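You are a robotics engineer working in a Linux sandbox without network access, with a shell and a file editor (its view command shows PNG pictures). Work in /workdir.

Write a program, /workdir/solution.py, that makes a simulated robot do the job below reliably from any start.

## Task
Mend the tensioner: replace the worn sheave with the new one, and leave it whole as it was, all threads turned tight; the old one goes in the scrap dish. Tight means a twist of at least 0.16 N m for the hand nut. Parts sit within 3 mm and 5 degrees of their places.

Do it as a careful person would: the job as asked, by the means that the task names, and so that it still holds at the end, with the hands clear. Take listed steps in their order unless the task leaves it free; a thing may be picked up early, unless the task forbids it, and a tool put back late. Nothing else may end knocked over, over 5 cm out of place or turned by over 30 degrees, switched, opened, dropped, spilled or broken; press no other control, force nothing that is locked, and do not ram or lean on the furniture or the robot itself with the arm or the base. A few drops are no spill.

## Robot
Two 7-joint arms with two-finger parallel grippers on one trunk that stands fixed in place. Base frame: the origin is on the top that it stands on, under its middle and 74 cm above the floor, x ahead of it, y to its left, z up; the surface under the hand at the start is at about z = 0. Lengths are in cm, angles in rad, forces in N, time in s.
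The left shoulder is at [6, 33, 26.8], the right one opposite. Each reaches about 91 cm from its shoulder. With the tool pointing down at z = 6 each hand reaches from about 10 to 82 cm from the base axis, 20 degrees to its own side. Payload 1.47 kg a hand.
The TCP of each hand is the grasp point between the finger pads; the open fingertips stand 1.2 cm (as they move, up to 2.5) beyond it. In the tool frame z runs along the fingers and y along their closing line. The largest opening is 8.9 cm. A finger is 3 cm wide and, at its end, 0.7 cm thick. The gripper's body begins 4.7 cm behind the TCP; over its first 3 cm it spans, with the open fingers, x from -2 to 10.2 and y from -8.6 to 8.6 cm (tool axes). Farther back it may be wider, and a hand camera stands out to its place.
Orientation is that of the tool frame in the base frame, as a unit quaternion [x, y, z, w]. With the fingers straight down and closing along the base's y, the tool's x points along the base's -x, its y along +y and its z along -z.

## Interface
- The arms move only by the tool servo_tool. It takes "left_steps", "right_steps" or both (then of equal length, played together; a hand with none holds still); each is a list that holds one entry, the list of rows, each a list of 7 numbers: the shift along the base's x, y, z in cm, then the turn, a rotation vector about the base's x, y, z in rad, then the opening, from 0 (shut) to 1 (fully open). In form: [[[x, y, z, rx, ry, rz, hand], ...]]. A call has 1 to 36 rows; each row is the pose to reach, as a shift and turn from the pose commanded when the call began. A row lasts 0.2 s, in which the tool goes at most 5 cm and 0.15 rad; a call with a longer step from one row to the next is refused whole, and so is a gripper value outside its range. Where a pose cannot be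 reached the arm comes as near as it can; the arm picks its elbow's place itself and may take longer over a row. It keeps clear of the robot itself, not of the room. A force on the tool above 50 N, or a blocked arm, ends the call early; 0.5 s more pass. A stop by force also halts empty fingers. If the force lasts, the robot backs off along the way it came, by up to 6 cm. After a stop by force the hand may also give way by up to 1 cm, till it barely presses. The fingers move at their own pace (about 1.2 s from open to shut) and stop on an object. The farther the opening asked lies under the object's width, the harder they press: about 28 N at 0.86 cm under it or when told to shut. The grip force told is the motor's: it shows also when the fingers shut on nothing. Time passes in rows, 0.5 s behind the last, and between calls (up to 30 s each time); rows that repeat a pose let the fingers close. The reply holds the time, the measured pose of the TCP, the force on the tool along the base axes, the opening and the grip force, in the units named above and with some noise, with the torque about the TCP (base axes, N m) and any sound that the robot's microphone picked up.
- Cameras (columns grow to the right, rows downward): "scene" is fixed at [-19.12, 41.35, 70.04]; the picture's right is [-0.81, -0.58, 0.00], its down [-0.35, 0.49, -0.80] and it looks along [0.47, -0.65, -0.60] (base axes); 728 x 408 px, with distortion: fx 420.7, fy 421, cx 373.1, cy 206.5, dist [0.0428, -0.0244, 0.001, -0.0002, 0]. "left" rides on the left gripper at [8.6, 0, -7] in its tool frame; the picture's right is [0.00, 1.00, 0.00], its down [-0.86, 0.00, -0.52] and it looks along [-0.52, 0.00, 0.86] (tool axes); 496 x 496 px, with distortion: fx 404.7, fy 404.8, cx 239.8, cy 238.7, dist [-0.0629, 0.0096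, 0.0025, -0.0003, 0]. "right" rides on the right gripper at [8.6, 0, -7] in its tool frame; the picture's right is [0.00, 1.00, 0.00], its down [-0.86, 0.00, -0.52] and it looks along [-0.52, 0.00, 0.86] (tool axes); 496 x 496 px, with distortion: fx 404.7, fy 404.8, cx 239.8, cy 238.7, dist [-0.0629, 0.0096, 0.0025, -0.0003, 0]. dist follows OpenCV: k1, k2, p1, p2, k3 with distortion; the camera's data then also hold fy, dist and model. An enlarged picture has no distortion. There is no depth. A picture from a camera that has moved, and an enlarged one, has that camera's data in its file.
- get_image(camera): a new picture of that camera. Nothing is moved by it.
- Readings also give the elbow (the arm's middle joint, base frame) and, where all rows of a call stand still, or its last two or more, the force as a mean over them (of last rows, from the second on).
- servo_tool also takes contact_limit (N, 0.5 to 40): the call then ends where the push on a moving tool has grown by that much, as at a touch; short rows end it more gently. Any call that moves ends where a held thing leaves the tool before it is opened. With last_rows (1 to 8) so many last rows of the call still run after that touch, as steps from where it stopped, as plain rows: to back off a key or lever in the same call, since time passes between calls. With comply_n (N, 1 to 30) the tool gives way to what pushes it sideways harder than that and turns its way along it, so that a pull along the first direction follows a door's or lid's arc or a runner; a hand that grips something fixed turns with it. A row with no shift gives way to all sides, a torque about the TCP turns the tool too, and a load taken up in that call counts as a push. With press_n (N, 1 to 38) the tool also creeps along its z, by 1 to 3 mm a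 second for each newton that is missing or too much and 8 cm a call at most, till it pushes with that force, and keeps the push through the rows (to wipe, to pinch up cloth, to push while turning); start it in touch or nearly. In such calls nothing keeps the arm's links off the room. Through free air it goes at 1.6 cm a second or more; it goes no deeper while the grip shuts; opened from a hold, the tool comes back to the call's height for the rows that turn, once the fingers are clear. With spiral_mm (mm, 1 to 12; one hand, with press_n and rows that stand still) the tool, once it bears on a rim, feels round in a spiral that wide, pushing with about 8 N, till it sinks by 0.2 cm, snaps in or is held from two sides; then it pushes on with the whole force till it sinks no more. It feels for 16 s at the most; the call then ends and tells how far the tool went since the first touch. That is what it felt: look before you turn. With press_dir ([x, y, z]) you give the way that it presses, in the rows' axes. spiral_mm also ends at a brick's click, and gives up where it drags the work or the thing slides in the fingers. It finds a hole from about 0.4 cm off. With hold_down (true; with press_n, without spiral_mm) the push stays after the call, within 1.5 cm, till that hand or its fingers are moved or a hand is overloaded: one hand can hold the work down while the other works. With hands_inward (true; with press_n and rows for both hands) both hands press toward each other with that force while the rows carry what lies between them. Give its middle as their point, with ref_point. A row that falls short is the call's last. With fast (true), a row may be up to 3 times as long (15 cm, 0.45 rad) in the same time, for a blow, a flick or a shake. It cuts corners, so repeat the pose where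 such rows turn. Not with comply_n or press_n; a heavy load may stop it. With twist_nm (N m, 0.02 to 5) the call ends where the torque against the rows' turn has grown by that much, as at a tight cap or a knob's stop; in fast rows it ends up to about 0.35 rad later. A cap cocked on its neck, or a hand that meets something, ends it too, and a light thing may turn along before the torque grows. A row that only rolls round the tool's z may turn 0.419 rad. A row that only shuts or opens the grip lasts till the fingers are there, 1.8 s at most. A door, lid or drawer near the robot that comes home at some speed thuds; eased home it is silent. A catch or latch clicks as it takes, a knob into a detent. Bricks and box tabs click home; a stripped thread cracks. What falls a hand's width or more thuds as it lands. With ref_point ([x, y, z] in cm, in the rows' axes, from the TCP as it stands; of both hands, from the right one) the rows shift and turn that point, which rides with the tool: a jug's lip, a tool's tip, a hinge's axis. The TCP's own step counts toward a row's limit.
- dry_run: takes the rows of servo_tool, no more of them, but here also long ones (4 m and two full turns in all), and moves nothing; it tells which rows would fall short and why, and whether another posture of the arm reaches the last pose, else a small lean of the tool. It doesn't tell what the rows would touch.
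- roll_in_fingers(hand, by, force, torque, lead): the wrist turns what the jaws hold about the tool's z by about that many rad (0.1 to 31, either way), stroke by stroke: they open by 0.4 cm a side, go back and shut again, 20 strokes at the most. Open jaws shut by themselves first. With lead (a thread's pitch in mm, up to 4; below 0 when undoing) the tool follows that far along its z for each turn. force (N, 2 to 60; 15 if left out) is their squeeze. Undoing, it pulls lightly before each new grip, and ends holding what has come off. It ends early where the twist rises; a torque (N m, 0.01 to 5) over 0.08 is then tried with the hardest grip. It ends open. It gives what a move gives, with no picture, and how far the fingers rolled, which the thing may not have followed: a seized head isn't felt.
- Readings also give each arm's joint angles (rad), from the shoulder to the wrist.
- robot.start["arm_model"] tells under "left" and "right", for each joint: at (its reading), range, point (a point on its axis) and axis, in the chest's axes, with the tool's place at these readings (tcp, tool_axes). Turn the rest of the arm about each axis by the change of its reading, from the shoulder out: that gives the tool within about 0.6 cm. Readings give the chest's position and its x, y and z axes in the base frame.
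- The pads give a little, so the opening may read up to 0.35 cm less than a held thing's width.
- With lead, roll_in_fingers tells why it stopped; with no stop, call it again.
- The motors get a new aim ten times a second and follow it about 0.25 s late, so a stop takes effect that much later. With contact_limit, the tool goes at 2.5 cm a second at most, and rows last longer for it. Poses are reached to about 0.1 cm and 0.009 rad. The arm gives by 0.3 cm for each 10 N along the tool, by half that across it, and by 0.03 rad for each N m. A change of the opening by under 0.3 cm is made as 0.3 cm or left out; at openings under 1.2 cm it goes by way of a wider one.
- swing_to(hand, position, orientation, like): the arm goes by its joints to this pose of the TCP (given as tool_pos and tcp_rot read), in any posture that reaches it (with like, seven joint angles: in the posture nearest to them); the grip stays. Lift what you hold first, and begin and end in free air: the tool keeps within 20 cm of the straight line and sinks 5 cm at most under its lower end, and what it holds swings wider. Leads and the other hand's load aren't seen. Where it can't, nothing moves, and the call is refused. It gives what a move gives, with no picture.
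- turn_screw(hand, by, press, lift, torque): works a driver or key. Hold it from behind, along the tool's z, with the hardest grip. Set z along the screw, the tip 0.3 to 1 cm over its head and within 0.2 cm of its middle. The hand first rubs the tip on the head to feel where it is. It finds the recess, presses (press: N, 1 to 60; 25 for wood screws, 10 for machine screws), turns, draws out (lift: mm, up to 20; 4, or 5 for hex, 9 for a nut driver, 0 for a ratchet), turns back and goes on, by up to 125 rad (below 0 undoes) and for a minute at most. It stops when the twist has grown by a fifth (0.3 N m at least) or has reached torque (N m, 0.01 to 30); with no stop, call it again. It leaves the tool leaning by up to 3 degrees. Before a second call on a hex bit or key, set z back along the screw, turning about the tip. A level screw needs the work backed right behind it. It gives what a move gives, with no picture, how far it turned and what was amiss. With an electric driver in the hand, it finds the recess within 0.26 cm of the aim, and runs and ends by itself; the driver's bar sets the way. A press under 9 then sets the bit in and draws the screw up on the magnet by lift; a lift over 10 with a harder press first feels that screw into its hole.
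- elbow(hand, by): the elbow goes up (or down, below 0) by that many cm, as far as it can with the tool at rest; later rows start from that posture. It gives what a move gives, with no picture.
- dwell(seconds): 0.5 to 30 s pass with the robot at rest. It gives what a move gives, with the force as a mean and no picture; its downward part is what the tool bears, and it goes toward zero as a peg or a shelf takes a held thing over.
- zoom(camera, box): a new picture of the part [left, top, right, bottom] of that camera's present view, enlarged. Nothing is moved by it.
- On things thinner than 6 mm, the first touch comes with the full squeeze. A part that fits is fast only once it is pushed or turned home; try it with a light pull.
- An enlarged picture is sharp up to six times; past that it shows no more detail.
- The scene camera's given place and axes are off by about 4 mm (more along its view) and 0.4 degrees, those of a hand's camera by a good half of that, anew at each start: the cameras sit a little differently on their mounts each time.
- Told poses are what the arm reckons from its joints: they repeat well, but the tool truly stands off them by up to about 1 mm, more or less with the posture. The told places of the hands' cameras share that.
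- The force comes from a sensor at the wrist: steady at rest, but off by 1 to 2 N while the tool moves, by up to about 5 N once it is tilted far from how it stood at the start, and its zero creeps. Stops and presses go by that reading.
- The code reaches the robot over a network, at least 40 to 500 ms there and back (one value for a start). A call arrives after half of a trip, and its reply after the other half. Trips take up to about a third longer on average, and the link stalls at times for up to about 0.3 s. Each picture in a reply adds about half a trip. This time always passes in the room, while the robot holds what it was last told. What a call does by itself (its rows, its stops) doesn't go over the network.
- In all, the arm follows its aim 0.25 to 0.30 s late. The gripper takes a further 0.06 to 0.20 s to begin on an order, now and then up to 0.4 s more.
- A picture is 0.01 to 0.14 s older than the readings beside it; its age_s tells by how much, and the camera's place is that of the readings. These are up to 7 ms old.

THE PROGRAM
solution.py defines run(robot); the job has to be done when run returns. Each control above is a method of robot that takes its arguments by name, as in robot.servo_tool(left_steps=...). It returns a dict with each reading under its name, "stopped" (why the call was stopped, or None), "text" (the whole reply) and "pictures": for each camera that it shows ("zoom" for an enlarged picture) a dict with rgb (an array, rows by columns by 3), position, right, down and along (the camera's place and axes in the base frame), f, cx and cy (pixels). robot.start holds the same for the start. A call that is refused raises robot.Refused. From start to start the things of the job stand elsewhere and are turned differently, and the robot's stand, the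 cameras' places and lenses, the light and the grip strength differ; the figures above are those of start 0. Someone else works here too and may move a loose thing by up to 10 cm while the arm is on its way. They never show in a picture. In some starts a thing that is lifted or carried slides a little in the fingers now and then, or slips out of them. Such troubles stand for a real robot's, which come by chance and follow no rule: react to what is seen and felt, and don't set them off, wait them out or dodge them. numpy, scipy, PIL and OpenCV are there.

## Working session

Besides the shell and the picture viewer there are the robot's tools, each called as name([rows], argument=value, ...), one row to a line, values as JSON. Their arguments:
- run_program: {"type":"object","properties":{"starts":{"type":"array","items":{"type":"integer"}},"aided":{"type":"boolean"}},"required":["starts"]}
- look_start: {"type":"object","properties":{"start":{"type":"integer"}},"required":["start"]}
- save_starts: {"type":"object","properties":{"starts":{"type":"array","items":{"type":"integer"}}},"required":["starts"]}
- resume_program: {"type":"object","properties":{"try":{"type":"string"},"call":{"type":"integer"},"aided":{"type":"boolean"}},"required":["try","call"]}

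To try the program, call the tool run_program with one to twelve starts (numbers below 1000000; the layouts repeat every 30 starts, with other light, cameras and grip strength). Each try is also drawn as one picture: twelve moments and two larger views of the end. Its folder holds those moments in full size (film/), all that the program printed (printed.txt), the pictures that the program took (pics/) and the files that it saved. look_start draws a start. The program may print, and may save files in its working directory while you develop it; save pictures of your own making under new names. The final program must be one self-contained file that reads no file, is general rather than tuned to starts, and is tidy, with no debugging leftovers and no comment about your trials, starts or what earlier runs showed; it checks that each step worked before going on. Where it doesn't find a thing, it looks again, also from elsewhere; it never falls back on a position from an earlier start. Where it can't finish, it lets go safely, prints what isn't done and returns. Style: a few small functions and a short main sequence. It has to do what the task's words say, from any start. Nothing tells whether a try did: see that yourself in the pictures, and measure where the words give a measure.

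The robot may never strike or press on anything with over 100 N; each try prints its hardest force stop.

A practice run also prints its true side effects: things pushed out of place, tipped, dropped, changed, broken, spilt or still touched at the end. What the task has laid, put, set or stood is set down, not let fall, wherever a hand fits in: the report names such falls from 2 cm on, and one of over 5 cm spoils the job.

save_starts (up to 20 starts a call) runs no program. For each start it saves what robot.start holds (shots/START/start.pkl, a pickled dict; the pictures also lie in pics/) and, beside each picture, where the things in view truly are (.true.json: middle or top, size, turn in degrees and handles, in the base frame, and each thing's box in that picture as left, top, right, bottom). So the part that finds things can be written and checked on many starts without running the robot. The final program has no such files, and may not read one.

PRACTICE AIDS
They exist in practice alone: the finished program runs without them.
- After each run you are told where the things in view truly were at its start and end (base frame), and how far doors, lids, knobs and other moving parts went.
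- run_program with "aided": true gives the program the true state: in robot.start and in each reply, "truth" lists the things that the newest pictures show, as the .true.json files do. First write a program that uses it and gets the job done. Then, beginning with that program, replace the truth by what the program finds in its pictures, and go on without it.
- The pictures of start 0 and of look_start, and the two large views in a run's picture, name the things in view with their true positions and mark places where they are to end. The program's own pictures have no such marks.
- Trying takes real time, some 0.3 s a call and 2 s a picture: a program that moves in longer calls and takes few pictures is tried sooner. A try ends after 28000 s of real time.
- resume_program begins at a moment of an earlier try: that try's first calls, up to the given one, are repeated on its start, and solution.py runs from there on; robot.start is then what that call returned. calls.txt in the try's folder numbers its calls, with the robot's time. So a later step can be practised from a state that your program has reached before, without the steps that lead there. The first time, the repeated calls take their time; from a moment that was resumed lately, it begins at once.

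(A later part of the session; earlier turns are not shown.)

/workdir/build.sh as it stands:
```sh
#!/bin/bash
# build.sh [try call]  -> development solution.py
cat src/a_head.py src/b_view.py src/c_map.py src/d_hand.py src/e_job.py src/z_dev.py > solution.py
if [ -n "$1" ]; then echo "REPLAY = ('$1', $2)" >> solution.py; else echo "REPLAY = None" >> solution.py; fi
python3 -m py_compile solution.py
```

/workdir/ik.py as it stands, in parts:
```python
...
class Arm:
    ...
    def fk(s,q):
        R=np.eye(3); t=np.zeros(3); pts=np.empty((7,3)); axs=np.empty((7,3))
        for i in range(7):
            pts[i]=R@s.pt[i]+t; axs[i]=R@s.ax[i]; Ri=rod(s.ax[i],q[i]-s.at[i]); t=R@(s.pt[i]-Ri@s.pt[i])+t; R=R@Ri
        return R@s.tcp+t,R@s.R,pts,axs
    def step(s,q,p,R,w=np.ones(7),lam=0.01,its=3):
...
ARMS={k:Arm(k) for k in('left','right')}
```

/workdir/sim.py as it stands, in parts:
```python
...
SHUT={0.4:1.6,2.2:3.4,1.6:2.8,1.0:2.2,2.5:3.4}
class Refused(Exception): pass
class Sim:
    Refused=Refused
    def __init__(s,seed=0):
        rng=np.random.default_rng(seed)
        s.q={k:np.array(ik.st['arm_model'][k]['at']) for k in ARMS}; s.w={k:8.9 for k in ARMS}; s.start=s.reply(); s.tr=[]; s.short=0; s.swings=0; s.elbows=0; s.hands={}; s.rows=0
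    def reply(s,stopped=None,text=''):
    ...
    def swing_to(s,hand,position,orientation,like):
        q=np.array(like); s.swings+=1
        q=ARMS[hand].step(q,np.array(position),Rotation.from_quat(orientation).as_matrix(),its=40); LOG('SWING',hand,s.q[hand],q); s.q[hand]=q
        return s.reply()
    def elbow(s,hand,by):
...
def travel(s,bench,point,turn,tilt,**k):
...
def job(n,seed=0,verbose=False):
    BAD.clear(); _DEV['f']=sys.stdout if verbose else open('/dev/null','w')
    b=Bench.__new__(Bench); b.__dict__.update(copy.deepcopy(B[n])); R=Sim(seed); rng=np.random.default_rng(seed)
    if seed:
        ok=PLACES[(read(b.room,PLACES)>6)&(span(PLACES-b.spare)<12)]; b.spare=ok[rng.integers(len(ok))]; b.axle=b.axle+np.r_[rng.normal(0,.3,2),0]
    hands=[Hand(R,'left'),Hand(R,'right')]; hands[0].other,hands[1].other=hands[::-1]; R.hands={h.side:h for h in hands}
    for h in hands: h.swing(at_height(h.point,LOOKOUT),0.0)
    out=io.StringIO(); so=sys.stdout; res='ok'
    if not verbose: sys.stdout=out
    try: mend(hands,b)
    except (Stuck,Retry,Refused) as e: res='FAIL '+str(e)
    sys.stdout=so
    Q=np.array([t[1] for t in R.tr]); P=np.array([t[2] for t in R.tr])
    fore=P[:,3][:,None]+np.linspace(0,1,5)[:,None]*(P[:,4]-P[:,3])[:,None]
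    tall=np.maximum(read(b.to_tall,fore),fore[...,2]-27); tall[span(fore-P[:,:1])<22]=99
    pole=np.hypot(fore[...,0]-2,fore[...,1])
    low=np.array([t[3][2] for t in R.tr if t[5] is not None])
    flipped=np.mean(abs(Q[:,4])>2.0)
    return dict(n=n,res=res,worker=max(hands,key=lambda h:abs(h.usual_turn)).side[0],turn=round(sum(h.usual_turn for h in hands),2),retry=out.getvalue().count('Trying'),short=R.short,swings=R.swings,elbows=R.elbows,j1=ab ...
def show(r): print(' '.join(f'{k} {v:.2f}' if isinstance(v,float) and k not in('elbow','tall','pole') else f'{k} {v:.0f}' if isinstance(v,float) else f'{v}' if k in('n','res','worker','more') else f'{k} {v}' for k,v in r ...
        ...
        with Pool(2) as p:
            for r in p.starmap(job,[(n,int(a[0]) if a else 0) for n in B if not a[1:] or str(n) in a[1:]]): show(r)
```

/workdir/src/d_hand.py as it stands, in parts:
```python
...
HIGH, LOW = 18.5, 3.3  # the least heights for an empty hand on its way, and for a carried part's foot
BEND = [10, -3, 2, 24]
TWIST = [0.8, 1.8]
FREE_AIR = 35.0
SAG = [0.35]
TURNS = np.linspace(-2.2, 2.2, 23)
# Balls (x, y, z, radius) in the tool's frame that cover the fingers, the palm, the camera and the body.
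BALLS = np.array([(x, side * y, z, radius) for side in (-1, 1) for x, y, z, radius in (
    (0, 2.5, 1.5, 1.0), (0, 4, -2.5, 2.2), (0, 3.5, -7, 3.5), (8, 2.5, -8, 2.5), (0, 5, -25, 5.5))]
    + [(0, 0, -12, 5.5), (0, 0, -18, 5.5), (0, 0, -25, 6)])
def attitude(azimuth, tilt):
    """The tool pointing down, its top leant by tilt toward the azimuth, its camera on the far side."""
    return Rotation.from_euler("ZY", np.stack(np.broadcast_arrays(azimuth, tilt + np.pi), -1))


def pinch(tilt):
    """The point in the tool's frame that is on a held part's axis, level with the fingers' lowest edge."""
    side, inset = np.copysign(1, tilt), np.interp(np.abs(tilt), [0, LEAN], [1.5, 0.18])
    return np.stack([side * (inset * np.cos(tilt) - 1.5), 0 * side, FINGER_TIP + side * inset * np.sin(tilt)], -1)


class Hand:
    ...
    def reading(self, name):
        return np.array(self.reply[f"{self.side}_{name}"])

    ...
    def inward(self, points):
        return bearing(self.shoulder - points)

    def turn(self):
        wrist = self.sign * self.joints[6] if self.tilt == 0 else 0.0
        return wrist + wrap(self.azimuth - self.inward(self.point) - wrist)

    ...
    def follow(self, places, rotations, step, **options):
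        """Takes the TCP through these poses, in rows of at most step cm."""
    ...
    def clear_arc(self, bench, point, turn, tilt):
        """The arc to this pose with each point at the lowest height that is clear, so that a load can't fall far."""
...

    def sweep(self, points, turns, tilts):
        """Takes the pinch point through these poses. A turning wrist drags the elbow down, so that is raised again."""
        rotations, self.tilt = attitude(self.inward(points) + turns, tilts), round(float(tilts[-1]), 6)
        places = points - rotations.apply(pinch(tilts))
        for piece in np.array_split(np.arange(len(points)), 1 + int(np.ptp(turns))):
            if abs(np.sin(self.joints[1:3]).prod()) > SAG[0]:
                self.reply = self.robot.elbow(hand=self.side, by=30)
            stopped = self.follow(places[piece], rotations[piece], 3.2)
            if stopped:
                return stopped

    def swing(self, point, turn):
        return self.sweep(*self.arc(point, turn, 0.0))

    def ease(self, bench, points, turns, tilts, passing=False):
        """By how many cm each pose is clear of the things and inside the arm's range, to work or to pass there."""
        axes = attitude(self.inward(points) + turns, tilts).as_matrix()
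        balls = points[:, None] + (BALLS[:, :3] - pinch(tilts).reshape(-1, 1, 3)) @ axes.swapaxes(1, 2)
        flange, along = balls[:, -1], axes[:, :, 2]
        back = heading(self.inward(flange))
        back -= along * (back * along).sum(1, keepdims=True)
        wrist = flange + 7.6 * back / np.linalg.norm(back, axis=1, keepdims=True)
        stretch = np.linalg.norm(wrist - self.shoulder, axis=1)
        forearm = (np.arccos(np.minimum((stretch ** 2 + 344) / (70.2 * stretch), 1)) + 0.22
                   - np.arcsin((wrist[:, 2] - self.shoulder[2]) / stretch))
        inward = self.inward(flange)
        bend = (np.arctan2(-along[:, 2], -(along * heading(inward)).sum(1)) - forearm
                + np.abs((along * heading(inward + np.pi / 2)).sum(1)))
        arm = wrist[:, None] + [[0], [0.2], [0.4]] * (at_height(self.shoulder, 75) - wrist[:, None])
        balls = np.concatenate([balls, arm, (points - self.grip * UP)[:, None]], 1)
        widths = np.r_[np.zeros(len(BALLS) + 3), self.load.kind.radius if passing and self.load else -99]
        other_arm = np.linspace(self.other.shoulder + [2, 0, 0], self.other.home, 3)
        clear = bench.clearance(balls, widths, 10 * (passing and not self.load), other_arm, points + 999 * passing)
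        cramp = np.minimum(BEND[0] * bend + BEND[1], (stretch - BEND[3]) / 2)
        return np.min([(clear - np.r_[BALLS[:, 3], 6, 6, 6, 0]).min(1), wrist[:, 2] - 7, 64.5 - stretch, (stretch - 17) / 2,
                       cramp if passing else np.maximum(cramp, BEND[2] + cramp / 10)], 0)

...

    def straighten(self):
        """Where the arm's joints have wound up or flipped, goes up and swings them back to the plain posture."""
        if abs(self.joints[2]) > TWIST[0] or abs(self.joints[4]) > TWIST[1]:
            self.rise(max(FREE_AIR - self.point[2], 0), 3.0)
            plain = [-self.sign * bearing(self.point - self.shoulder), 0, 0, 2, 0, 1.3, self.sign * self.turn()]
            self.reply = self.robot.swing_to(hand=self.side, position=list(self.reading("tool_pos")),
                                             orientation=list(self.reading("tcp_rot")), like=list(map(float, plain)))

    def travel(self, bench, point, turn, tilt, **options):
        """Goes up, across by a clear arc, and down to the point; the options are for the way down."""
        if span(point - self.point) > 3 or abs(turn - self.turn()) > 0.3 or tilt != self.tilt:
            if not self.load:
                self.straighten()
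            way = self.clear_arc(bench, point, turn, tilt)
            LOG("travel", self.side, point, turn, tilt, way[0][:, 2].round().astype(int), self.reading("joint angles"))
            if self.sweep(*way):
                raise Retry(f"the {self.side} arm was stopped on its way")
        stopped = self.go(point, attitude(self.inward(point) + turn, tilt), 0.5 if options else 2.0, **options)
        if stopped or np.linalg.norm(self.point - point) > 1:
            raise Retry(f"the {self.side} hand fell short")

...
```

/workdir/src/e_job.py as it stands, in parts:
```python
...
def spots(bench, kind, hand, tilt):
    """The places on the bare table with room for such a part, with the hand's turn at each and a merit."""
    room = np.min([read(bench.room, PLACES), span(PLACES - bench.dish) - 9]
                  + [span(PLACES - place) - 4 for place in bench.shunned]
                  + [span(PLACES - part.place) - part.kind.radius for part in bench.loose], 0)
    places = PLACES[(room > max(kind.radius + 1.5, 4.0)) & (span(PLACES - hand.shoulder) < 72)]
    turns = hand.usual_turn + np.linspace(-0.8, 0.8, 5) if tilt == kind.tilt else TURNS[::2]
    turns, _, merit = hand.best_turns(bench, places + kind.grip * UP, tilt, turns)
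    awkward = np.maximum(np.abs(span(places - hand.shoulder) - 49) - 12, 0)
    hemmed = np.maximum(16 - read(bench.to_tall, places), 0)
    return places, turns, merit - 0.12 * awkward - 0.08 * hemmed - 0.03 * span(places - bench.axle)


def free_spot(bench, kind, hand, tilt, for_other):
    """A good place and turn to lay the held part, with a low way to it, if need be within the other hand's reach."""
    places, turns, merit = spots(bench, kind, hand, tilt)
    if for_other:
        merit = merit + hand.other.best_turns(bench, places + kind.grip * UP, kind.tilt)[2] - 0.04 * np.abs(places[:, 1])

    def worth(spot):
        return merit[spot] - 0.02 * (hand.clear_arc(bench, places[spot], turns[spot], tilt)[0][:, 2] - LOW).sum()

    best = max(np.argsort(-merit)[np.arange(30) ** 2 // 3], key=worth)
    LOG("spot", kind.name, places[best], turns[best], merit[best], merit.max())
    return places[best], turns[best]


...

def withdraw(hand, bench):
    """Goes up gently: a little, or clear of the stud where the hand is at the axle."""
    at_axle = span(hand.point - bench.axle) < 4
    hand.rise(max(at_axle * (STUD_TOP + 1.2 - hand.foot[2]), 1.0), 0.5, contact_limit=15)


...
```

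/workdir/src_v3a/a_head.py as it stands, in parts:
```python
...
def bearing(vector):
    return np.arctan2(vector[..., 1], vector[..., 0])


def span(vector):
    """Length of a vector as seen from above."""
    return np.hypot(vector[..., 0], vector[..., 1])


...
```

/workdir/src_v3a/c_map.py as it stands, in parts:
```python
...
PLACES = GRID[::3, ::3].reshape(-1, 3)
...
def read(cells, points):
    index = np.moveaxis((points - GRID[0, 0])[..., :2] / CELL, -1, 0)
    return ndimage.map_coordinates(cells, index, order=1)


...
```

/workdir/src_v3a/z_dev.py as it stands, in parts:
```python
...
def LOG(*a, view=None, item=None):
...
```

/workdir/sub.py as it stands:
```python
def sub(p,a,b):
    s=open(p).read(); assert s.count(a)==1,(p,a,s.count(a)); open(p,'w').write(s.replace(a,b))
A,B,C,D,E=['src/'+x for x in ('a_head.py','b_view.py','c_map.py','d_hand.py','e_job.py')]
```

View /workdir/tmp/m.png

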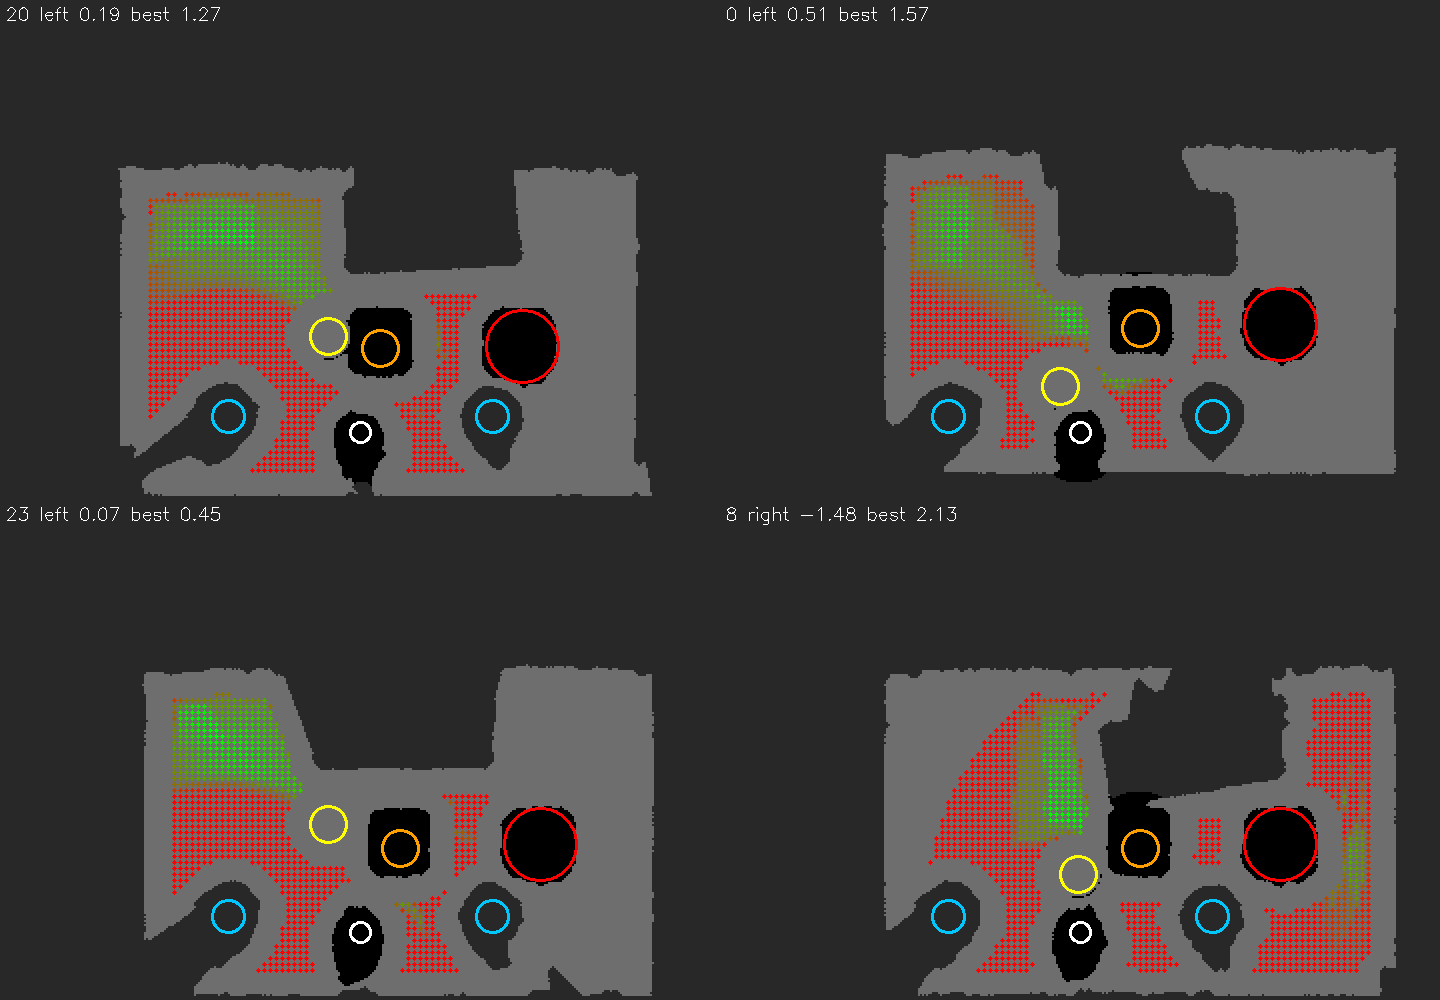

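```bash
cd /workdir && cat > tmp/ed.py <<'EOF'
from sub import *
sub(D,'np.r_[BALLS[:, 3], 6, 6, 6, 0]','np.r_[BALLS[:, 3], 6, ARM[0], ARM[0], 0]')
sub(D,'SAG = [0.35]','SAG = [0.35]\nARM = [10, 0.03]')
sub(E,'''0.02 * (hand.clear_arc(bench, places[spot], turns[spot], tilt)[0][:, 2] - LOW).sum()''','''ARM[1] * hand.clear_arc(bench, places[spot], turns[spot], tilt)[0][:, 2].mean()''')
sub('sim.py','''            for r in p.starmap(job,[(n,int(a[0]) if a else 0) for n in B if not a[1:] or str(n) in a[1:]]): show(r)''','''            rs=p.starmap(job,[(n,int(a[0]) if a else 0) for n in B if not a[1:] or str(n) in a[1:]])
            for r in rs:
                if r['bad'] or r['res']!='ok' or os.environ.get('ALL'): show(r)
            print('TOTAL',{k:sum(r[k] for r in rs) for k in('retry','short','swings','elbows','high','rows','bad')},'fail',sum(r['res']!='ok' for r in rs),'right',[r['n'] for r in rs if r['worker']=='r'])''')
EOF
PYTHONPATH=. python3 tmp/ed.py; ./build.sh; export OMP_NUM_THREADS=1 && time N=3 X='TWIST[:]=[0.6,1.8]' python3 sim.py
```

```text
0 ok l turn 0.41 retry 1 short 1 swings 5 elbows 3 j1 3.01 j3 2.47 j5 2.01 j6 -0.08 j7 2.82 flip 0.00 elbow 47 tall 13 pole 8 high 233 rows 2804 bad 1 
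     l -      [ 28. -15.  10.] 0.4 0.62 -> [ 15. -12.   4.] -0.6 0.62 q [ 1.3  0.1 -0.2  2.4 -1.2  0.2  1.5] -> [ 3.  -0.5 -1.9  2.7 -0.2 -0.1 -0.8] jmax=3.0
7 ok r turn -1.49 retry 0 short 0 swings 5 elbows 8 j1 1.50 j3 2.04 j5 1.09 j6 0.08 j7 2.46 flip 0.00 elbow 38 tall 6 pole 8 high 236 rows 2847 bad 2 
     r link   [ 31. -20.  16.] -0.4 0.0 -> [ 40. -69.   3.] -1.5 0.0 q [ 0.7 -0.6 -0.2  2.7 -0.1  1.1  0.6] -> [-0.2  0.4 -0.7  2.1  0.4  0.7  1.2] tall=5.9
     r link   [ 40. -69.   0.] -1.5 0.0 -> [ 31. -20.  17.] -0.4 0.0 q [-0.2  0.5 -0.6  2.1  0.5  0.7  1.1] -> [ 0.8 -0.7 -0.2  2.7 -0.2  1.1  0.6] tall=5.8
10 ok r turn -1.41 retry 0 short 0 swings 5 elbows 5 j1 1.64 j3 1.35 j5 1.35 j6 0.15 j7 2.75 flip 0.00 elbow 40 tall 6 pole 15 high 182 rows 2794 bad 1 
     r nut    [ 51. -54.   0.] -1.4 0.0 -> [ 28. -20.  17.] -1.4 0.0 q [ 0.2  0.5 -0.7  2.1  0.5  0.7  1. ] -> [ 0.9 -0.8 -0.3  2.8 -0.2  1.2  1.6] tall=5.9
11 ok l turn 0.16 retry 0 short 0 swings 7 elbows 6 j1 3.05 j3 3.03 j5 1.82 j6 -0.41 j7 2.88 flip 0.00 elbow 35 tall 6 pole 6 high 371 rows 3063 bad 3 
     l sheave [23. -5. 17.] 0.2 0.62 -> [  9. -14.   4.] -0.6 0.62 q [ 1.3 -0.5 -0.2  2.8 -0.7  0.2  0.7] -> [ 3.  -0.9 -1.9  2.5 -1.4  0.3  0.1] jmax=3.0
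     l -      [23. -5. 10.] 0.2 0.62 -> [  9. -13.   4.] -0.6 0.62 q [ 0.4 -0.3  0.7  2.9 -0.4 -0.2  0.5] -> [ 2.6  0.4 -1.2  2.5  1.7  0.7 -2.1] pole=7.3
     l sheave [  9. -13.   1.] -0.6 0.62 -> [23. -5. 18.] 0.2 0.62 q [ 2.5  0.5 -1.1  2.5  1.8  0.7 -2.2] -> [ 1.  -0.5  0.2  2.8 -0.1  0.2  0.3] pole=7.3
14 ok l turn 0.10 retry 0 short 0 swings 7 elbows 4 j1 3.05 j3 2.61 j5 1.98 j6 -0.38 j7 3.05 flip 0.00 elbow 33 tall 5 pole 6 high 205 rows 2803 bad 6 
     l sheave [23. -5. 17.] 0.1 0.62 -> [  9. -14.   4.] -0.7 0.62 q [ 1.1 -0.4  0.1  2.8 -0.2  0.1  0.3] -> [ 3.1 -0.9 -1.9  2.5 -1.2  0.2 -0.1] jmax=3.1
     r sheave [36.  7.  1.] -1.0 0.62 -> [ 24. -41.   5.] -2.0 0.62 q [-1.  -0.7  2.1  2.3  0.   0.2  1.3] -> [-2.1  0.5  2.   2.8 -0.8  1.4  3.1] jmax=3.1
     r -      [ 24. -41.  16.] -2.0 0.62 -> [ 11. -62.  42.] 0.0 0.0 q [-2.2  0.8  2.4  2.6 -0.6  1.8  3. ] -> [-0.2 -0.8 -0.6  1.8 -0.5  2.   0.6] jmax=3.0
17 ok r turn -1.37 retry 0 short 0 swings 4 elbows 6 j1 3.05 j3 2.41 j5 1.73 j6 0.18 j7 2.83 flip 0.00 elbow 46 tall 9 pole 12 high 154 rows 2904 bad 2 
     l sheave [35. 23.  1.] -1.8 0.62 -> [15. -8.  4.] -0.8 0.62 q [ 1.9 -0.4 -1.9  2.6  0.1  0.8 -2.2] -> [ 2.7  0.5 -1.6  2.6  1.6  1.  -2.2] jmax=3.0
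     l -      [15. -8.  4.] -0.8 0.62 -> [34. 39. 42.] 0.0 0.0 q [ 2.7  0.5 -1.5  2.6  1.6  0.9 -2.2] -> [ 0.3 -0.6 -0.3  1.9 -0.2  1.8  0.2] jmax=3.0
21 ok l turn -0.17 retry 0 short 0 swings 5 elbows 4 j1 3.02 j3 2.43 j5 2.29 j6 -0.39 j7 2.64 flip 0.00 elbow 33 tall 4 pole 8 high 247 rows 2860 bad 7 
     l spacer [23. -5. 16.] -0.2 0.62 -> [ 10. -14.   3.] -0.6 0.62 q [ 0.8 -0.5  0.5  2.8  1.   0.3 -1. ] -> [ 1.   0.2  0.4  2.5  1.6  0.3 -2.1] pole=8.0
     l -      [ 10. -13.   3.] -0.6 0.62 -> [23. -5.  8.] -0.2 0.62 q [ 1.   0.2  0.4  2.5  1.6  0.3 -2.2] -> [ 1.  -0.1  0.3  2.6  1.9  0.  -1.9] pole=8.0
     r -      [ 11. -62.  42.] 0.0 0.0 -> [ 21. -19.   4.] -1.8 0.62 q [-1.  -0.6 -0.2  1.9 -0.1  1.8  0.2] -> [ 0.  -1.3  1.5  2.8  0.8  1.3  1.5] tall=5.0
23 ok l turn 0.07 retry 0 short 0 swings 4 elbows 1 j1 2.34 j3 2.29 j5 1.77 j6 -0.38 j7 2.65 flip 0.00 elbow 46 tall 11 pole 7 high 274 rows 2886 bad 2 
     l -      [ 23. -10.  10.] 0.1 0.62 -> [  9. -14.   4.] -0.6 0.62 q [ 0.3 -0.1  0.9  2.7  0.2 -0.2 -0.1] -> [ 2.3  0.2 -0.8  2.5  1.6  0.5 -2.1] pole=7.3
     l sheave [  9. -14.   1.] -0.6 0.62 -> [ 23. -10.  18.] 0.1 0.62 q [ 2.2  0.3 -0.8  2.4  1.8  0.6 -2.2] -> [ 1.1 -0.3  0.   2.7 -0.2  0.1  0.2] pole=7.3
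24 ok l turn -0.06 retry 0 short 1 swings 5 elbows 6 j1 3.04 j3 2.37 j5 2.43 j6 -0.48 j7 2.56 flip 0.01 elbow 45 tall 10 pole 8 high 295 rows 2908 bad 1 
     l sheave [  8. -14.   1.] -0.8 0.62 -> [ 23. -10.  18.] -0.1 0.62 q [ 2.   0.3 -0.6  2.4  1.5  0.6 -2.3] -> [ 1.3 -0.3 -0.1  2.7  0.1  0.1 -0.2] pole=8.4
26 ok l turn 0.45 retry 0 short 0 swings 1 elbows 3 j1 1.55 j3 1.06 j5 1.55 j6 0.27 j7 2.74 flip 0.00 elbow 47 tall 6 pole 13 high 154 rows 2679 bad 1 
     r sheave [48.  9.  1.] -0.8 0.62 -> [ 29. -50.   5.] 2.0 0.62 q [ 0.3  0.7  0.7  2.  -1.5  0.8  2. ] -> [-0.8  0.  -0.2  2.5  0.5  1.1 -2.7] tall=5.7
27 ok l turn 0.43 retry 0 short 0 swings 3 elbows 2 j1 2.23 j3 2.14 j5 2.03 j6 0.06 j7 2.77 flip 0.00 elbow 47 tall 12 pole 8 high 216 rows 2720 bad 2 
     l sheave [ 28. -15.  17.] 0.4 0.62 -> [ 15. -12.   4.] -0.4 0.62 q [ 0.9 -0.   0.3  2.4 -0.8  0.3  1.2] -> [ 2.2  0.2 -0.8  2.5  1.9  0.3 -2.1] pole=8.3
     l -      [ 15. -12.   4.] -0.4 0.62 -> [ 28. -15.   9.] 0.4 0.62 q [ 2.2  0.2 -0.8  2.5  1.9  0.3 -2.1] -> [ 0.7  0.2  0.5  2.3 -1.3  0.3  1.6] pole=8.3
TOTAL {'retry': 1, 'short': 2, 'swings': 81, 'elbows': 99, 'high': 4310, 'rows': 77430, 'bad': 28} fail 0 right [2, 3, 6, 7, 8, 10, 12, 17, 18, 28, 29]
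real	1m21.188s
user	2m7.192s
sys	0m4.319s
```

```bash
cd /workdir && ls runs | tr '\n' ' '; echo; grep -n "def ease" -A22 src_v2/d_hand.py; grep -n "def clearance" -A22 src_v2/c_map.py; grep -n "def spots" -A32 src_v2/e_job.py; for r in runs/02[0-8]*; do echo $r $(grep -h "worker" $r/log.txt | cut -d' ' -f4-6 | tr '\n' ' '); grep -h "suits" $r/log.txt | grep "0.4\]" | head -2; done
```

```text
003_start4 004_start0 005_start0 006_start17 007_start17 008_start17 009_start17 010_start17 011_start17 012_start0 012_start1 012_start12 012_start13 012_start14 012_start22 012_start25 012_start3 012_start5 012_start6 012_start7 012_start9 013_start0 014_start17 015_start17 016_start17 017_start17 018_start17 019_start17 020_start0 020_start1 020_start3 020_start4 020_start5 020_start6 020_start7 020_start9 021_start0 021_start5 022_start12 023_start12 024_start10 024_start11 024_start15 024_start16 024_start18 024_start19 024_start2 024_start20 024_start21 024_start23 024_start24 024_start8 025_start26 025_start27 025_start28 025_start29 026_start30 026_start33 026_start35 026_start36 026_start42 026_start48 027_start0 027_start14 027_start2 027_start21 027_start5 027_start7 028_start60 028_start62 028_start63 028_start72 028_start78 028_start80 029_start20 
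119:    def ease(self, bench, points, turns, tilt, margin=0.0):
120-        """By how many cm each pose is clear of the things and inside the arm's range."""
121-        axes = attitude(self.inward(points) + turns, tilt).as_matrix()
122-        balls = points[:, None] + np.einsum("nij,kj->nki", axes, BALLS[:, :3] - pinch(tilt))
123-        flange, along = balls[:, -1], axes[:, :, 2]
124-        back = heading(self.inward(flange))
125-        back -= along * (back * along).sum(1, keepdims=True)
126-        wrist = flange + 7.6 * back / np.linalg.norm(back, axis=1, keepdims=True)
127-        stretch = np.linalg.norm(wrist - self.shoulder, axis=1)
128-        balls = np.concatenate([balls, wrist[:, None]], 1)
129-        other_arm = np.linspace(self.other.shoulder + [2, 0, 0], self.other.home, 3)
130-        clear = bench.clearance(balls, points, margin, other_arm) - np.r_[BALLS[:, 3], 6]
131-        return np.min([clear.min(1), 64.5 - stretch, (stretch - 17) / 2], 0)
132-
133-    def best_turns(self, bench, points, tilt, turns=np.linspace(-2.2, 2.2, 23)):
134-        """For each point the best of these turns, its ease, and a merit that also counts how usual it is."""
135-        ease = np.array([self.ease(bench, points, np.full(len(points), turn), tilt) for turn in turns])
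136-        merit = np.minimum(ease, 3) - 0.6 * np.abs(turns - self.usual_turn)[:, None]
137-        return turns[merit.argmax(0)], ease[merit.argmax(0), np.arange(len(points))], merit.max(0)
138-
139-    def best_turn(self, bench, kind, place):
140-        """The turn at which to hold such a part at this place, and its ease."""
141-        return [values[0] for values in self.best_turns(bench, place[None] + kind.grip * UP, kind.tilt)[:2]]
87:    def clearance(self, points, targets, margin, other_arm):
88-        """How far each row of points is from the things, but for the one that its target is in.
89-
90-        Whatever wasn't seen to be bare table or a known thing counts as tall, and away from the
91-        tensioner as wider by the margin, since it may get shifted.
92-        """
93-        way = heading(self.post)
94-        discs = [(self.axle + 2 * way, 9.0, 2.2), (self.axle, 4.5, self.top), (self.axle, 1.0, STUD_TOP),
95-                 (self.axle + POST_GAP * way, 0.5, POST_TOP), (self.dish, 9.0, 3.0), *TRUNK]
96-        discs += [(part.place, part.kind.radius, part.kind.height) for part in self.loose]
97-        gaps = [(span(points - middle) - radius + 99 * (span(targets - middle) < radius)[:, None], top)
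98-                for middle, radius, top in discs]
99-        gaps += [(read(self.to_tall, points) - np.clip(span(points - self.axle) - 12, 0, margin), 28.0),
100-                 (np.min([span(points - middle) for middle in other_arm], 0) - 12.5, 99.0)]
101-        return np.min([np.hypot(np.maximum(gap, 0), np.maximum(points[..., 2] - top, 0)) for gap, top in gaps], 0)
102-
103-    def find(self, views, part):
104-        """Notes where a lost part shows: a patch of its colour that is no other part, with ground round it."""
105-        kind = part.kind
106-        for view in views:
107-            view.hide_column(at_height(self.axle, 2.2), 4.8, self.top)
108-        cells = share(views, tinted(kind.colour), kind.height / 2)
109-        for other in self.loose:
107:def spots(bench, kind, hand):
108-    """The places on the bare table with room for such a part, with the hand's turn at each and a merit."""
109-    room = np.min([read(bench.room, PLACES), span(PLACES - bench.dish) - 9]
110-                  + [span(PLACES - place) - 4 for place in bench.shunned]
111-                  + [span(PLACES - part.place) - part.kind.radius for part in bench.loose], 0)
112-    places = PLACES[room > max(kind.radius + 1.5, 4.0)]
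113-    turns, _, merit = hand.best_turns(bench, places + kind.grip * UP, kind.tilt, hand.usual_turn + np.linspace(-0.8, 0.8, 5))
114-    awkward = np.maximum(np.abs(span(places - hand.shoulder) - 49) - 12, 0)
115-    hemmed = np.maximum(16 - read(bench.to_tall, places), 0)
116-    return places, turns, merit - 0.12 * awkward - 0.08 * hemmed - 0.03 * span(places - bench.axle)
117-
118-
119-def free_spot(bench, kind, hand, for_other):
120-    """The best place and turn to lay such a part, if need be where the other hand can get it too."""
121-    places, turns, merit = spots(bench, kind, hand)
122-    if for_other:
123-        merit = merit + hand.other.best_turns(bench, places + kind.grip * UP, kind.tilt)[2] - 0.04 * np.abs(places[:, 1])
124-    LOG("spot", kind.name, places[merit.argmax()], turns[merit.argmax()], merit.max())
125-    return places[merit.argmax()], turns[merit.argmax()]
126-
127-
128-def choose_worker(hands, bench):
129-    """The hand that works best at the axle, leaning away from the guard post, and has room to lay parts."""
130-    merits = []
131-    low, high = (np.tile(at_height(bench.axle, z), (31, 1)) for z in (6.0, HIGH))
132-    for hand in hands:
133-        turns = wrap(bench.post + np.pi + np.linspace(-1.5, 1.5, 31) - hand.inward(bench.axle))
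134-        leaning = np.minimum(hand.ease(bench, low, turns, LEAN), hand.ease(bench, high, turns, LEAN))
135-        merit = np.minimum(leaning, 2.0) - np.abs(np.abs(turns) - 0.45)
136-        hand.usual_turn = turns[merit.argmax()]
137-        upright = hand.ease(bench, high, np.linspace(-STROKE, STROKE, 31), 0.0).min()
138-        room = np.sort(spots(bench, SHEAVE, hand)[2])[-150:].mean()
139-        merits.append(merit.max() + 2 * min(upright, 2.0) + room)
runs/020_start0
runs/020_start1
runs/020_start3
runs/020_start4
runs/020_start5
runs/020_start6
runs/020_start7
runs/020_start9
runs/021_start0 worker left 0.46 worker right -1.27
runs/021_start5 worker left -0.49 worker right -1.08
[223 508s 1488r] suits left [20.   1.   0.4] 4.05 3.46
runs/022_start12
runs/023_start12
runs/024_start10
runs/024_start11
runs/024_start15
runs/024_start16
runs/024_start18
runs/024_start19
runs/024_start2
runs/024_start20
runs/024_start21
runs/024_start23
runs/024_start24
runs/024_start8
runs/025_start26
runs/025_start27
runs/025_start28
runs/025_start29
runs/026_start30 worker left 0.42 worker right -1.31
[200 466s 1324r] suits left [ 29.  -50.5   0.4] -2.32 2.89
[215 509s 1451r] suits right [ 29.  -50.5   0.4] 2.89 -2.32
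runs/026_start33 worker left 0.69 worker right 0.95
[187 415s 1211r] suits right [ 63.5 -43.    0.4] 7.49 -9.95
runs/026_start35 worker left -0.45 worker right -1.25
[191 437s 1296r] suits left [20.   1.   0.4] 4.05 3.46
runs/026_start36 worker left 0.08 worker right -2.05
[187 425s 1142r] suits left [ 23.5 -45.    0.4] -2.5 3.45
[227 522s 1400r] suits right [ 23.5 -45.    0.4] 3.45 -2.5
runs/026_start42 worker left 0.3 worker right -1.74
[257 600s 1652r] suits right [ 23.5 -60.5   0.4] 3.01 -9.77
runs/026_start48 worker left 0.4 worker right -1.73
[184 487s 1402r] suits right [ 24.  -55.    0.4] 4.12 -6.0
runs/027_start0 worker left 0.41 worker right -1.31
runs/027_start14 worker left 0.1 worker right -2.07
runs/027_start2 worker left 0.11 worker right -1.55
runs/027_start21 worker left 0.12 worker right -2.05
runs/027_start5 worker left -0.44 worker right -1.32
runs/027_start7 worker left 0.42 worker right -1.49
runs/028_start60 worker left 0.45 worker right -1.37
[173 420s 1516r] suits left [ 29.  -50.5   0.4] -2.32 2.89
runs/028_start62 worker left 0.13 worker right -1.53
[171 412s 1447r] suits right [ 29.  -60.5   0.4] 7.44 -10.93
runs/028_start63 worker left 0.63 worker right 0.97
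runs/028_start72 worker left -0.18 worker right -1.7
[173 394s 1402r] suits right [ 24.  -60.    0.4] 2.85 -11.69
runs/028_start78 worker left -0.26 worker right -1.68
[210 488s 1714r] suits right [ 23.5 -55.    0.4] 3.98 -10.81
runs/028_start80 worker left 0.13 worker right -2.04
[174 426s 1528r] suits left [ 23.5 -40.    0.4] -0.88 3.34
[187 473s 1674r] suits right [ 23.5 -40.    0.4] 3.34 -0.88
```

```bash
cd /workdir && cat > tmp/ed.py <<'EOF'
from sub import *
s=open(D).read()
i=s.index('    def sweep(self'); j=s.index('    def swing(self')
s=s[:i]+'''    def sweep(self, points, turns, tilts):
        """Takes the pinch point through these poses, in pieces between which the arm's posture is put right."""
        rotations, self.tilt = attitude(self.inward(points) + turns, tilts), round(float(tilts[-1]), 6)
        places = points - rotations.apply(pinch(tilts))
        for piece in np.array_split(np.arange(len(points)), 1 + len(points) // PIECE[0]):
            stopped = self.follow(places[piece], rotations[piece], 3.2)
            if stopped:
                return stopped
            self.straighten()

'''+s[j:]
i=s.index('    def straighten(self'); j=s.index('    def travel(self')
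s=s[:i]+'''    def straighten(self):
        """The joints wind up as the tool moves. This swings them back to the plain posture, with the tool in place."""
        if abs(self.joints[2]) > TWIST[0] + TWIST[2] * bool(self.load) or abs(self.joints[4]) > TWIST[1]:
            wrist = self.reading("tool_pos") - self.rotation.apply([0, 0, 25]) - self.shoulder
            roll = self.turn() + bearing(self.point - self.shoulder) - bearing(wrist)
            plain = [-self.sign * bearing(wrist), 0, 0, 2, 0, 1.3, self.sign * roll]
            try:
                self.reply = self.robot.swing_to(hand=self.side, position=self.reading("tool_pos").tolist(),
                                                 orientation=self.reading("tcp_rot").tolist(), like=np.array(plain).tolist())
            except self.robot.Refused as refusal:
                LOG("refused", str(refusal))

'''+s[j:]
open(D,'w').write(s)
sub(D,'''            if not self.load:
                self.straighten()
            way =''','''            way =''')
sub(D,'TWIST = [0.8, 1.8]','TWIST = [0.6, 1.8, 0.0]\nPIECE = [10]')
sub(D,'ARM = [10, 0.03]','ARM = [7, 0.05, 24]')
sub(E,'''    places = PLACES[(room > max(kind.radius + 1.5, 4.0)) & (span(PLACES - hand.shoulder) < 72)]''','''    places = PLACES[(room > max(kind.radius + 1.5, 4.0)) & (span(PLACES - hand.shoulder) < 72) & (span(PLACES) > ARM[2])]''')
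sub(E,'''    withdraw(hand, bench)
    hand.straighten()
''','''    withdraw(hand, bench)
''')
sub('sim.py','''        q=np.array(like); s.swings+=1
        q=ARMS[hand].step(q,np.array(position),Rotation.from_quat(orientation).as_matrix(),its=40); LOG('SWING',hand,s.q[hand],q); s.q[hand]=q
''','''        a=ARMS[hand]; like=np.array(like); s.swings+=1; p,R=np.array(position),Rotation.from_quat(orientation).as_matrix()
        q=a.step(like,p,R,its=30)
        for _ in range(12):
            p0,R0,pts,axs=a.fk(q); n=np.linalg.svd(np.vstack([np.cross(axs,(p0-pts)/100).T,0.3*axs.T]))[2][-1]
            q=a.step(np.clip(q+n*np.clip(0.7*n@(like-q),-.3,.3),*a.rng.T),p,R,its=3)
        q=a.step(q,p,R,its=6)
        P=np.array([a.fk(s.q[hand]+f*(q-s.q[hand]))[0] for f in np.linspace(0,1,9)])
        dev=np.linalg.norm(P-p,axis=1).max(); sink=p[2]-P[:,2].min(); ld=s.hands[hand].load if s.hands else None
        s.devs.append((dev,sink,bool(ld)))
        if dev>DEV[0]: BAD.append(f'     SWING {hand} {ld.kind.name if ld else "-"} at {p.round()} dev {dev:.1f} sink {sink:.1f} {s.q[hand].round(1)} -> {q.round(1)}')
        LOG('SWING',hand,s.q[hand],q,dev,sink); s.q[hand]=q
''')
sub('sim.py','s.swings=0;','s.swings=0; s.devs=[];')
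sub('sim.py','class Refused(Exception): pass','class Refused(Exception): pass\nDEV=[5]')
sub('sim.py','elbows=R.elbows,','elbows=sum(d[2] for d in R.devs),dev=max([0.]+[d[0] for d in R.devs]),')
EOF
PYTHONPATH=. python3 tmp/ed.py; ./build.sh; export OMP_NUM_THREADS=1 && time N=5 python3 sim.py
```

```text
multiprocessing.pool.RemoteTraceback: 
"""
Traceback (most recent call last):
  File "/workdir/sim.py", line 91, in job
    try: mend(hands,b)
         ~~~~^^^^^^^^^
  File "<string>", line 1114, in mend
  File "<string>", line 1100, in strip
  File "<string>", line 1087, in carry
  File "<string>", line 901, in put_aside
  File "<string>", line 884, in scrap
  File "<string>", line 877, in hand_over
  File "<string>", line 867, in park
  File "<string>", line 700, in free_spot
IndexError: index 280 is out of bounds for axis 0 with size 264
"""

The above exception was the direct cause of the following exception:

Traceback (most recent call last):
  File "/workdir/sim.py", line 108, in <module>
    rs=p.starmap(job,[(n,int(a[0]) if a else 0) for n in B if not a[1:] or str(n) in a[1:]])
IndexError: index 280 is out of bounds for axis 0 with size 264

real	1m8.060s
user	1m56.905s
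sys	0m3.688s
```

```bash
cd /workdir && cat > tmp/ed.py <<'EOF'
from sub import *
sub(E,'np.argsort(-merit)[np.arange(30) ** 2 // 3]','np.argsort(-merit)[:150:6]')
EOF
PYTHONPATH=. python3 tmp/ed.py; ./build.sh; export OMP_NUM_THREADS=1 && time N=5 python3 sim.py
```

```text
7 ok r turn -1.49 retry 0 short 0 swings 16 elbows 6 dev 3.83 j1 1.50 j3 0.99 j5 1.09 j6 0.49 j7 2.67 flip 0.00 elbow 41 tall 5 pole 13 high 226 rows 2749 bad 1 
     r link   [55.  6.  0.] -1.5 0.0 -> [ 31. -20.  17.] -0.4 0.0 q [ 0.6  0.8  0.1  1.5 -0.1  0.9  1.5] -> [ 0.5 -0.6 -0.   2.7 -0.   1.1  0.4] tall=5.9
8 ok r turn -1.48 retry 1 short 1 swings 8 elbows 4 dev 4.51 j1 1.65 j3 1.40 j5 1.19 j6 0.09 j7 2.82 flip 0.00 elbow 37 tall 7 pole 12 high 111 rows 2451 bad 1 
     r -      [58. 10.  4.] -1.5 0.62 -> [ 23. -15.   9.] -1.5 0.62 q [ 0.8  1.   0.2  1.1 -0.8  1.3  2. ] -> [ 1.   1.  -0.2  0.4 -0.5  1.8  1.6] short=1.0
12 ok r turn -1.73 retry 0 short 0 swings 10 elbows 4 dev 10.20 j1 1.57 j3 1.17 j5 1.13 j6 0.53 j7 2.67 flip 0.00 elbow 27 tall 2 pole 10 high 29 rows 2530 bad 3 
     r -      [ 23. -25.  19.] 2.0 0.0 -> [ 23. -25.  17.] -1.7 0.0 q [ 0.4 -1.1  0.   2.9  0.   1.4 -2. ] -> [-0.7 -1.6  0.7  2.8  0.7  1.8  0.8] tall=3.6
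     SWING right cap at [ 32. -12.  15.] dev 10.2 sink 0.0 [-0.8 -1.4  1.2  2.5  1.1  1.6  0.8] -> [ 0.7 -0.4  0.   2.6  0.   0.9  1.7]
     r cap    [ 23. -25.  16.] -1.7 0.0 -> [34.  8.  4.] -1.7 0.0 q [-0.7 -1.6  0.7  2.8  0.8  1.8  0.8] -> [ 0.8  0.3  0.1  2.1 -0.1  0.7  1.8] tall=4.3
16 ok l turn 0.53 retry 0 short 0 swings 6 elbows 3 dev 2.84 j1 1.52 j3 0.93 j5 1.53 j6 0.03 j7 2.83 flip 0.00 elbow 38 tall 4 pole 14 high 244 rows 2820 bad 2 
     r -      [ 11. -62.  42.] 0.0 0.0 -> [60. 15.  4.] -1.0 0.62 q [-1.  -0.6 -0.2  1.9 -0.1  1.8  0.2] -> [ 0.6  1.   0.5  1.3 -1.2  1.   1.8] tall=5.4
     r sheave [60. 15.  1.] -1.0 0.62 -> [ 29. -46.   5.] 2.2 0.62 q [ 0.6  1.   0.4  1.2 -1.2  1.   1.8] -> [-0.5 -0.  -0.3  2.6  0.4  1.1 -2.8] tall=4.0
20 ok l turn 0.19 retry 0 short 0 swings 9 elbows 4 dev 14.00 j1 2.94 j3 2.20 j5 2.27 j6 -0.80 j7 2.73 flip 0.01 elbow 36 tall 4 pole 8 high 259 rows 2808 bad 5 
     SWING left sheave at [47. 17.  9.] dev 6.8 sink 0.0 [-1.1 -0.4  1.6  2.6 -0.8  0.1  1.6] -> [ 0.6  0.  -0.1  2.6 -1.4  0.4  2. ]
     SWING left - at [23. -5. 27.] dev 14.0 sink 10.6 [ 2.9  0.6 -2.2  2.2 -2.3 -0.8  2.5] -> [ 1.1 -0.6  0.1  2.7 -0.2  0.5  0.4]
     l -      [ 22. -19.   3.] 0.2 0.62 -> [23. -5.  8.] 0.2 0.62 q [ 2.1  0.7 -1.   2.2 -1.2 -0.4  1.6] -> [ 0.1 -0.3  1.   2.9 -0.4 -0.2  0.7] pole=8.1 j5=2.3
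     r -      [ 11. -62.  42.] 0.0 0.0 -> [58. 12.  4.] -1.4 0.62 q [-1.  -0.6 -0.2  1.9 -0.1  1.8  0.2] -> [ 0.6  1.1  0.5  1.1 -1.1  1.4  2. ] tall=4.5
     r sheave [58. 12.  1.] -1.4 0.62 -> [ 24. -40.   5.] 2.0 0.62 q [ 0.6  1.1  0.5  1.1 -1.1  1.3  2. ] -> [-0.3 -0.3 -0.5  2.9  0.3  1.1 -2.6] tall=4.5
23 ok l turn 0.07 retry 0 short 0 swings 11 elbows 6 dev 2.45 j1 1.69 j3 2.20 j5 2.38 j6 -0.40 j7 2.66 flip 0.01 elbow 35 tall 3 pole 12 high 327 rows 2997 bad 2 
     r -      [ 11. -62.  42.] 0.0 0.0 -> [59. 24.  4.] -0.8 0.62 q [-1.  -0.6 -0.2  1.9 -0.1  1.8  0.2] -> [ 0.7  1.1  0.4  1.  -1.1  0.9  1.5] tall=3.5
     r sheave [58. 24.  1.] -0.8 0.62 -> [ 24. -45.   5.] 1.8 0.62 q [ 0.7  1.1  0.4  1.  -1.1  0.9  1.5] -> [-0.6 -0.3 -0.5  2.8  0.4  1.  -2.5] tall=3.5
24 FAIL the spacer can't be brought to its place l turn -0.06 retry 10 short 10 swings 4 elbows 3 dev 2.84 j1 3.02 j3 1.75 j5 2.11 j6 -0.28 j7 2.45 flip 0.00 elbow 45 tall 14 pole 9 high 121 rows 1507 bad 0 
29 ok r turn -1.66 retry 0 short 0 swings 11 elbows 5 dev 10.32 j1 1.57 j3 1.22 j5 1.37 j6 0.22 j7 2.65 flip 0.00 elbow 30 tall 3 pole 10 high 114 rows 2905 bad 3 
     r -      [ 23. -25.  19.] 2.0 0.0 -> [ 23. -25.  17.] -1.7 0.0 q [ 0.4 -1.1  0.   2.9  0.   1.4 -2. ] -> [-0.7 -1.6  0.7  2.8  0.7  1.8  0.8] tall=4.1
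     SWING right cap at [ 33. -13.  14.] dev 10.3 sink 0.0 [-0.8 -1.3  1.2  2.5  1.1  1.6  0.8] -> [ 0.6 -0.3  0.   2.7  0.   0.8  1.7]
     r cap    [ 23. -25.  16.] -1.7 0.0 -> [38.  6.  4.] -1.7 0.0 q [-0.7 -1.6  0.7  2.8  0.8  1.8  0.8] -> [ 0.8  0.4  0.1  2.1 -0.1  0.7  1.7] tall=4.8
TOTAL {'retry': 11, 'short': 11, 'swings': 179, 'elbows': 76, 'high': 4166, 'rows': 75306, 'bad': 17} fail 1 right [2, 3, 6, 7, 8, 10, 12, 17, 18, 28, 29]
real	1m8.852s
user	1m54.503s
sys	0m3.407s
```

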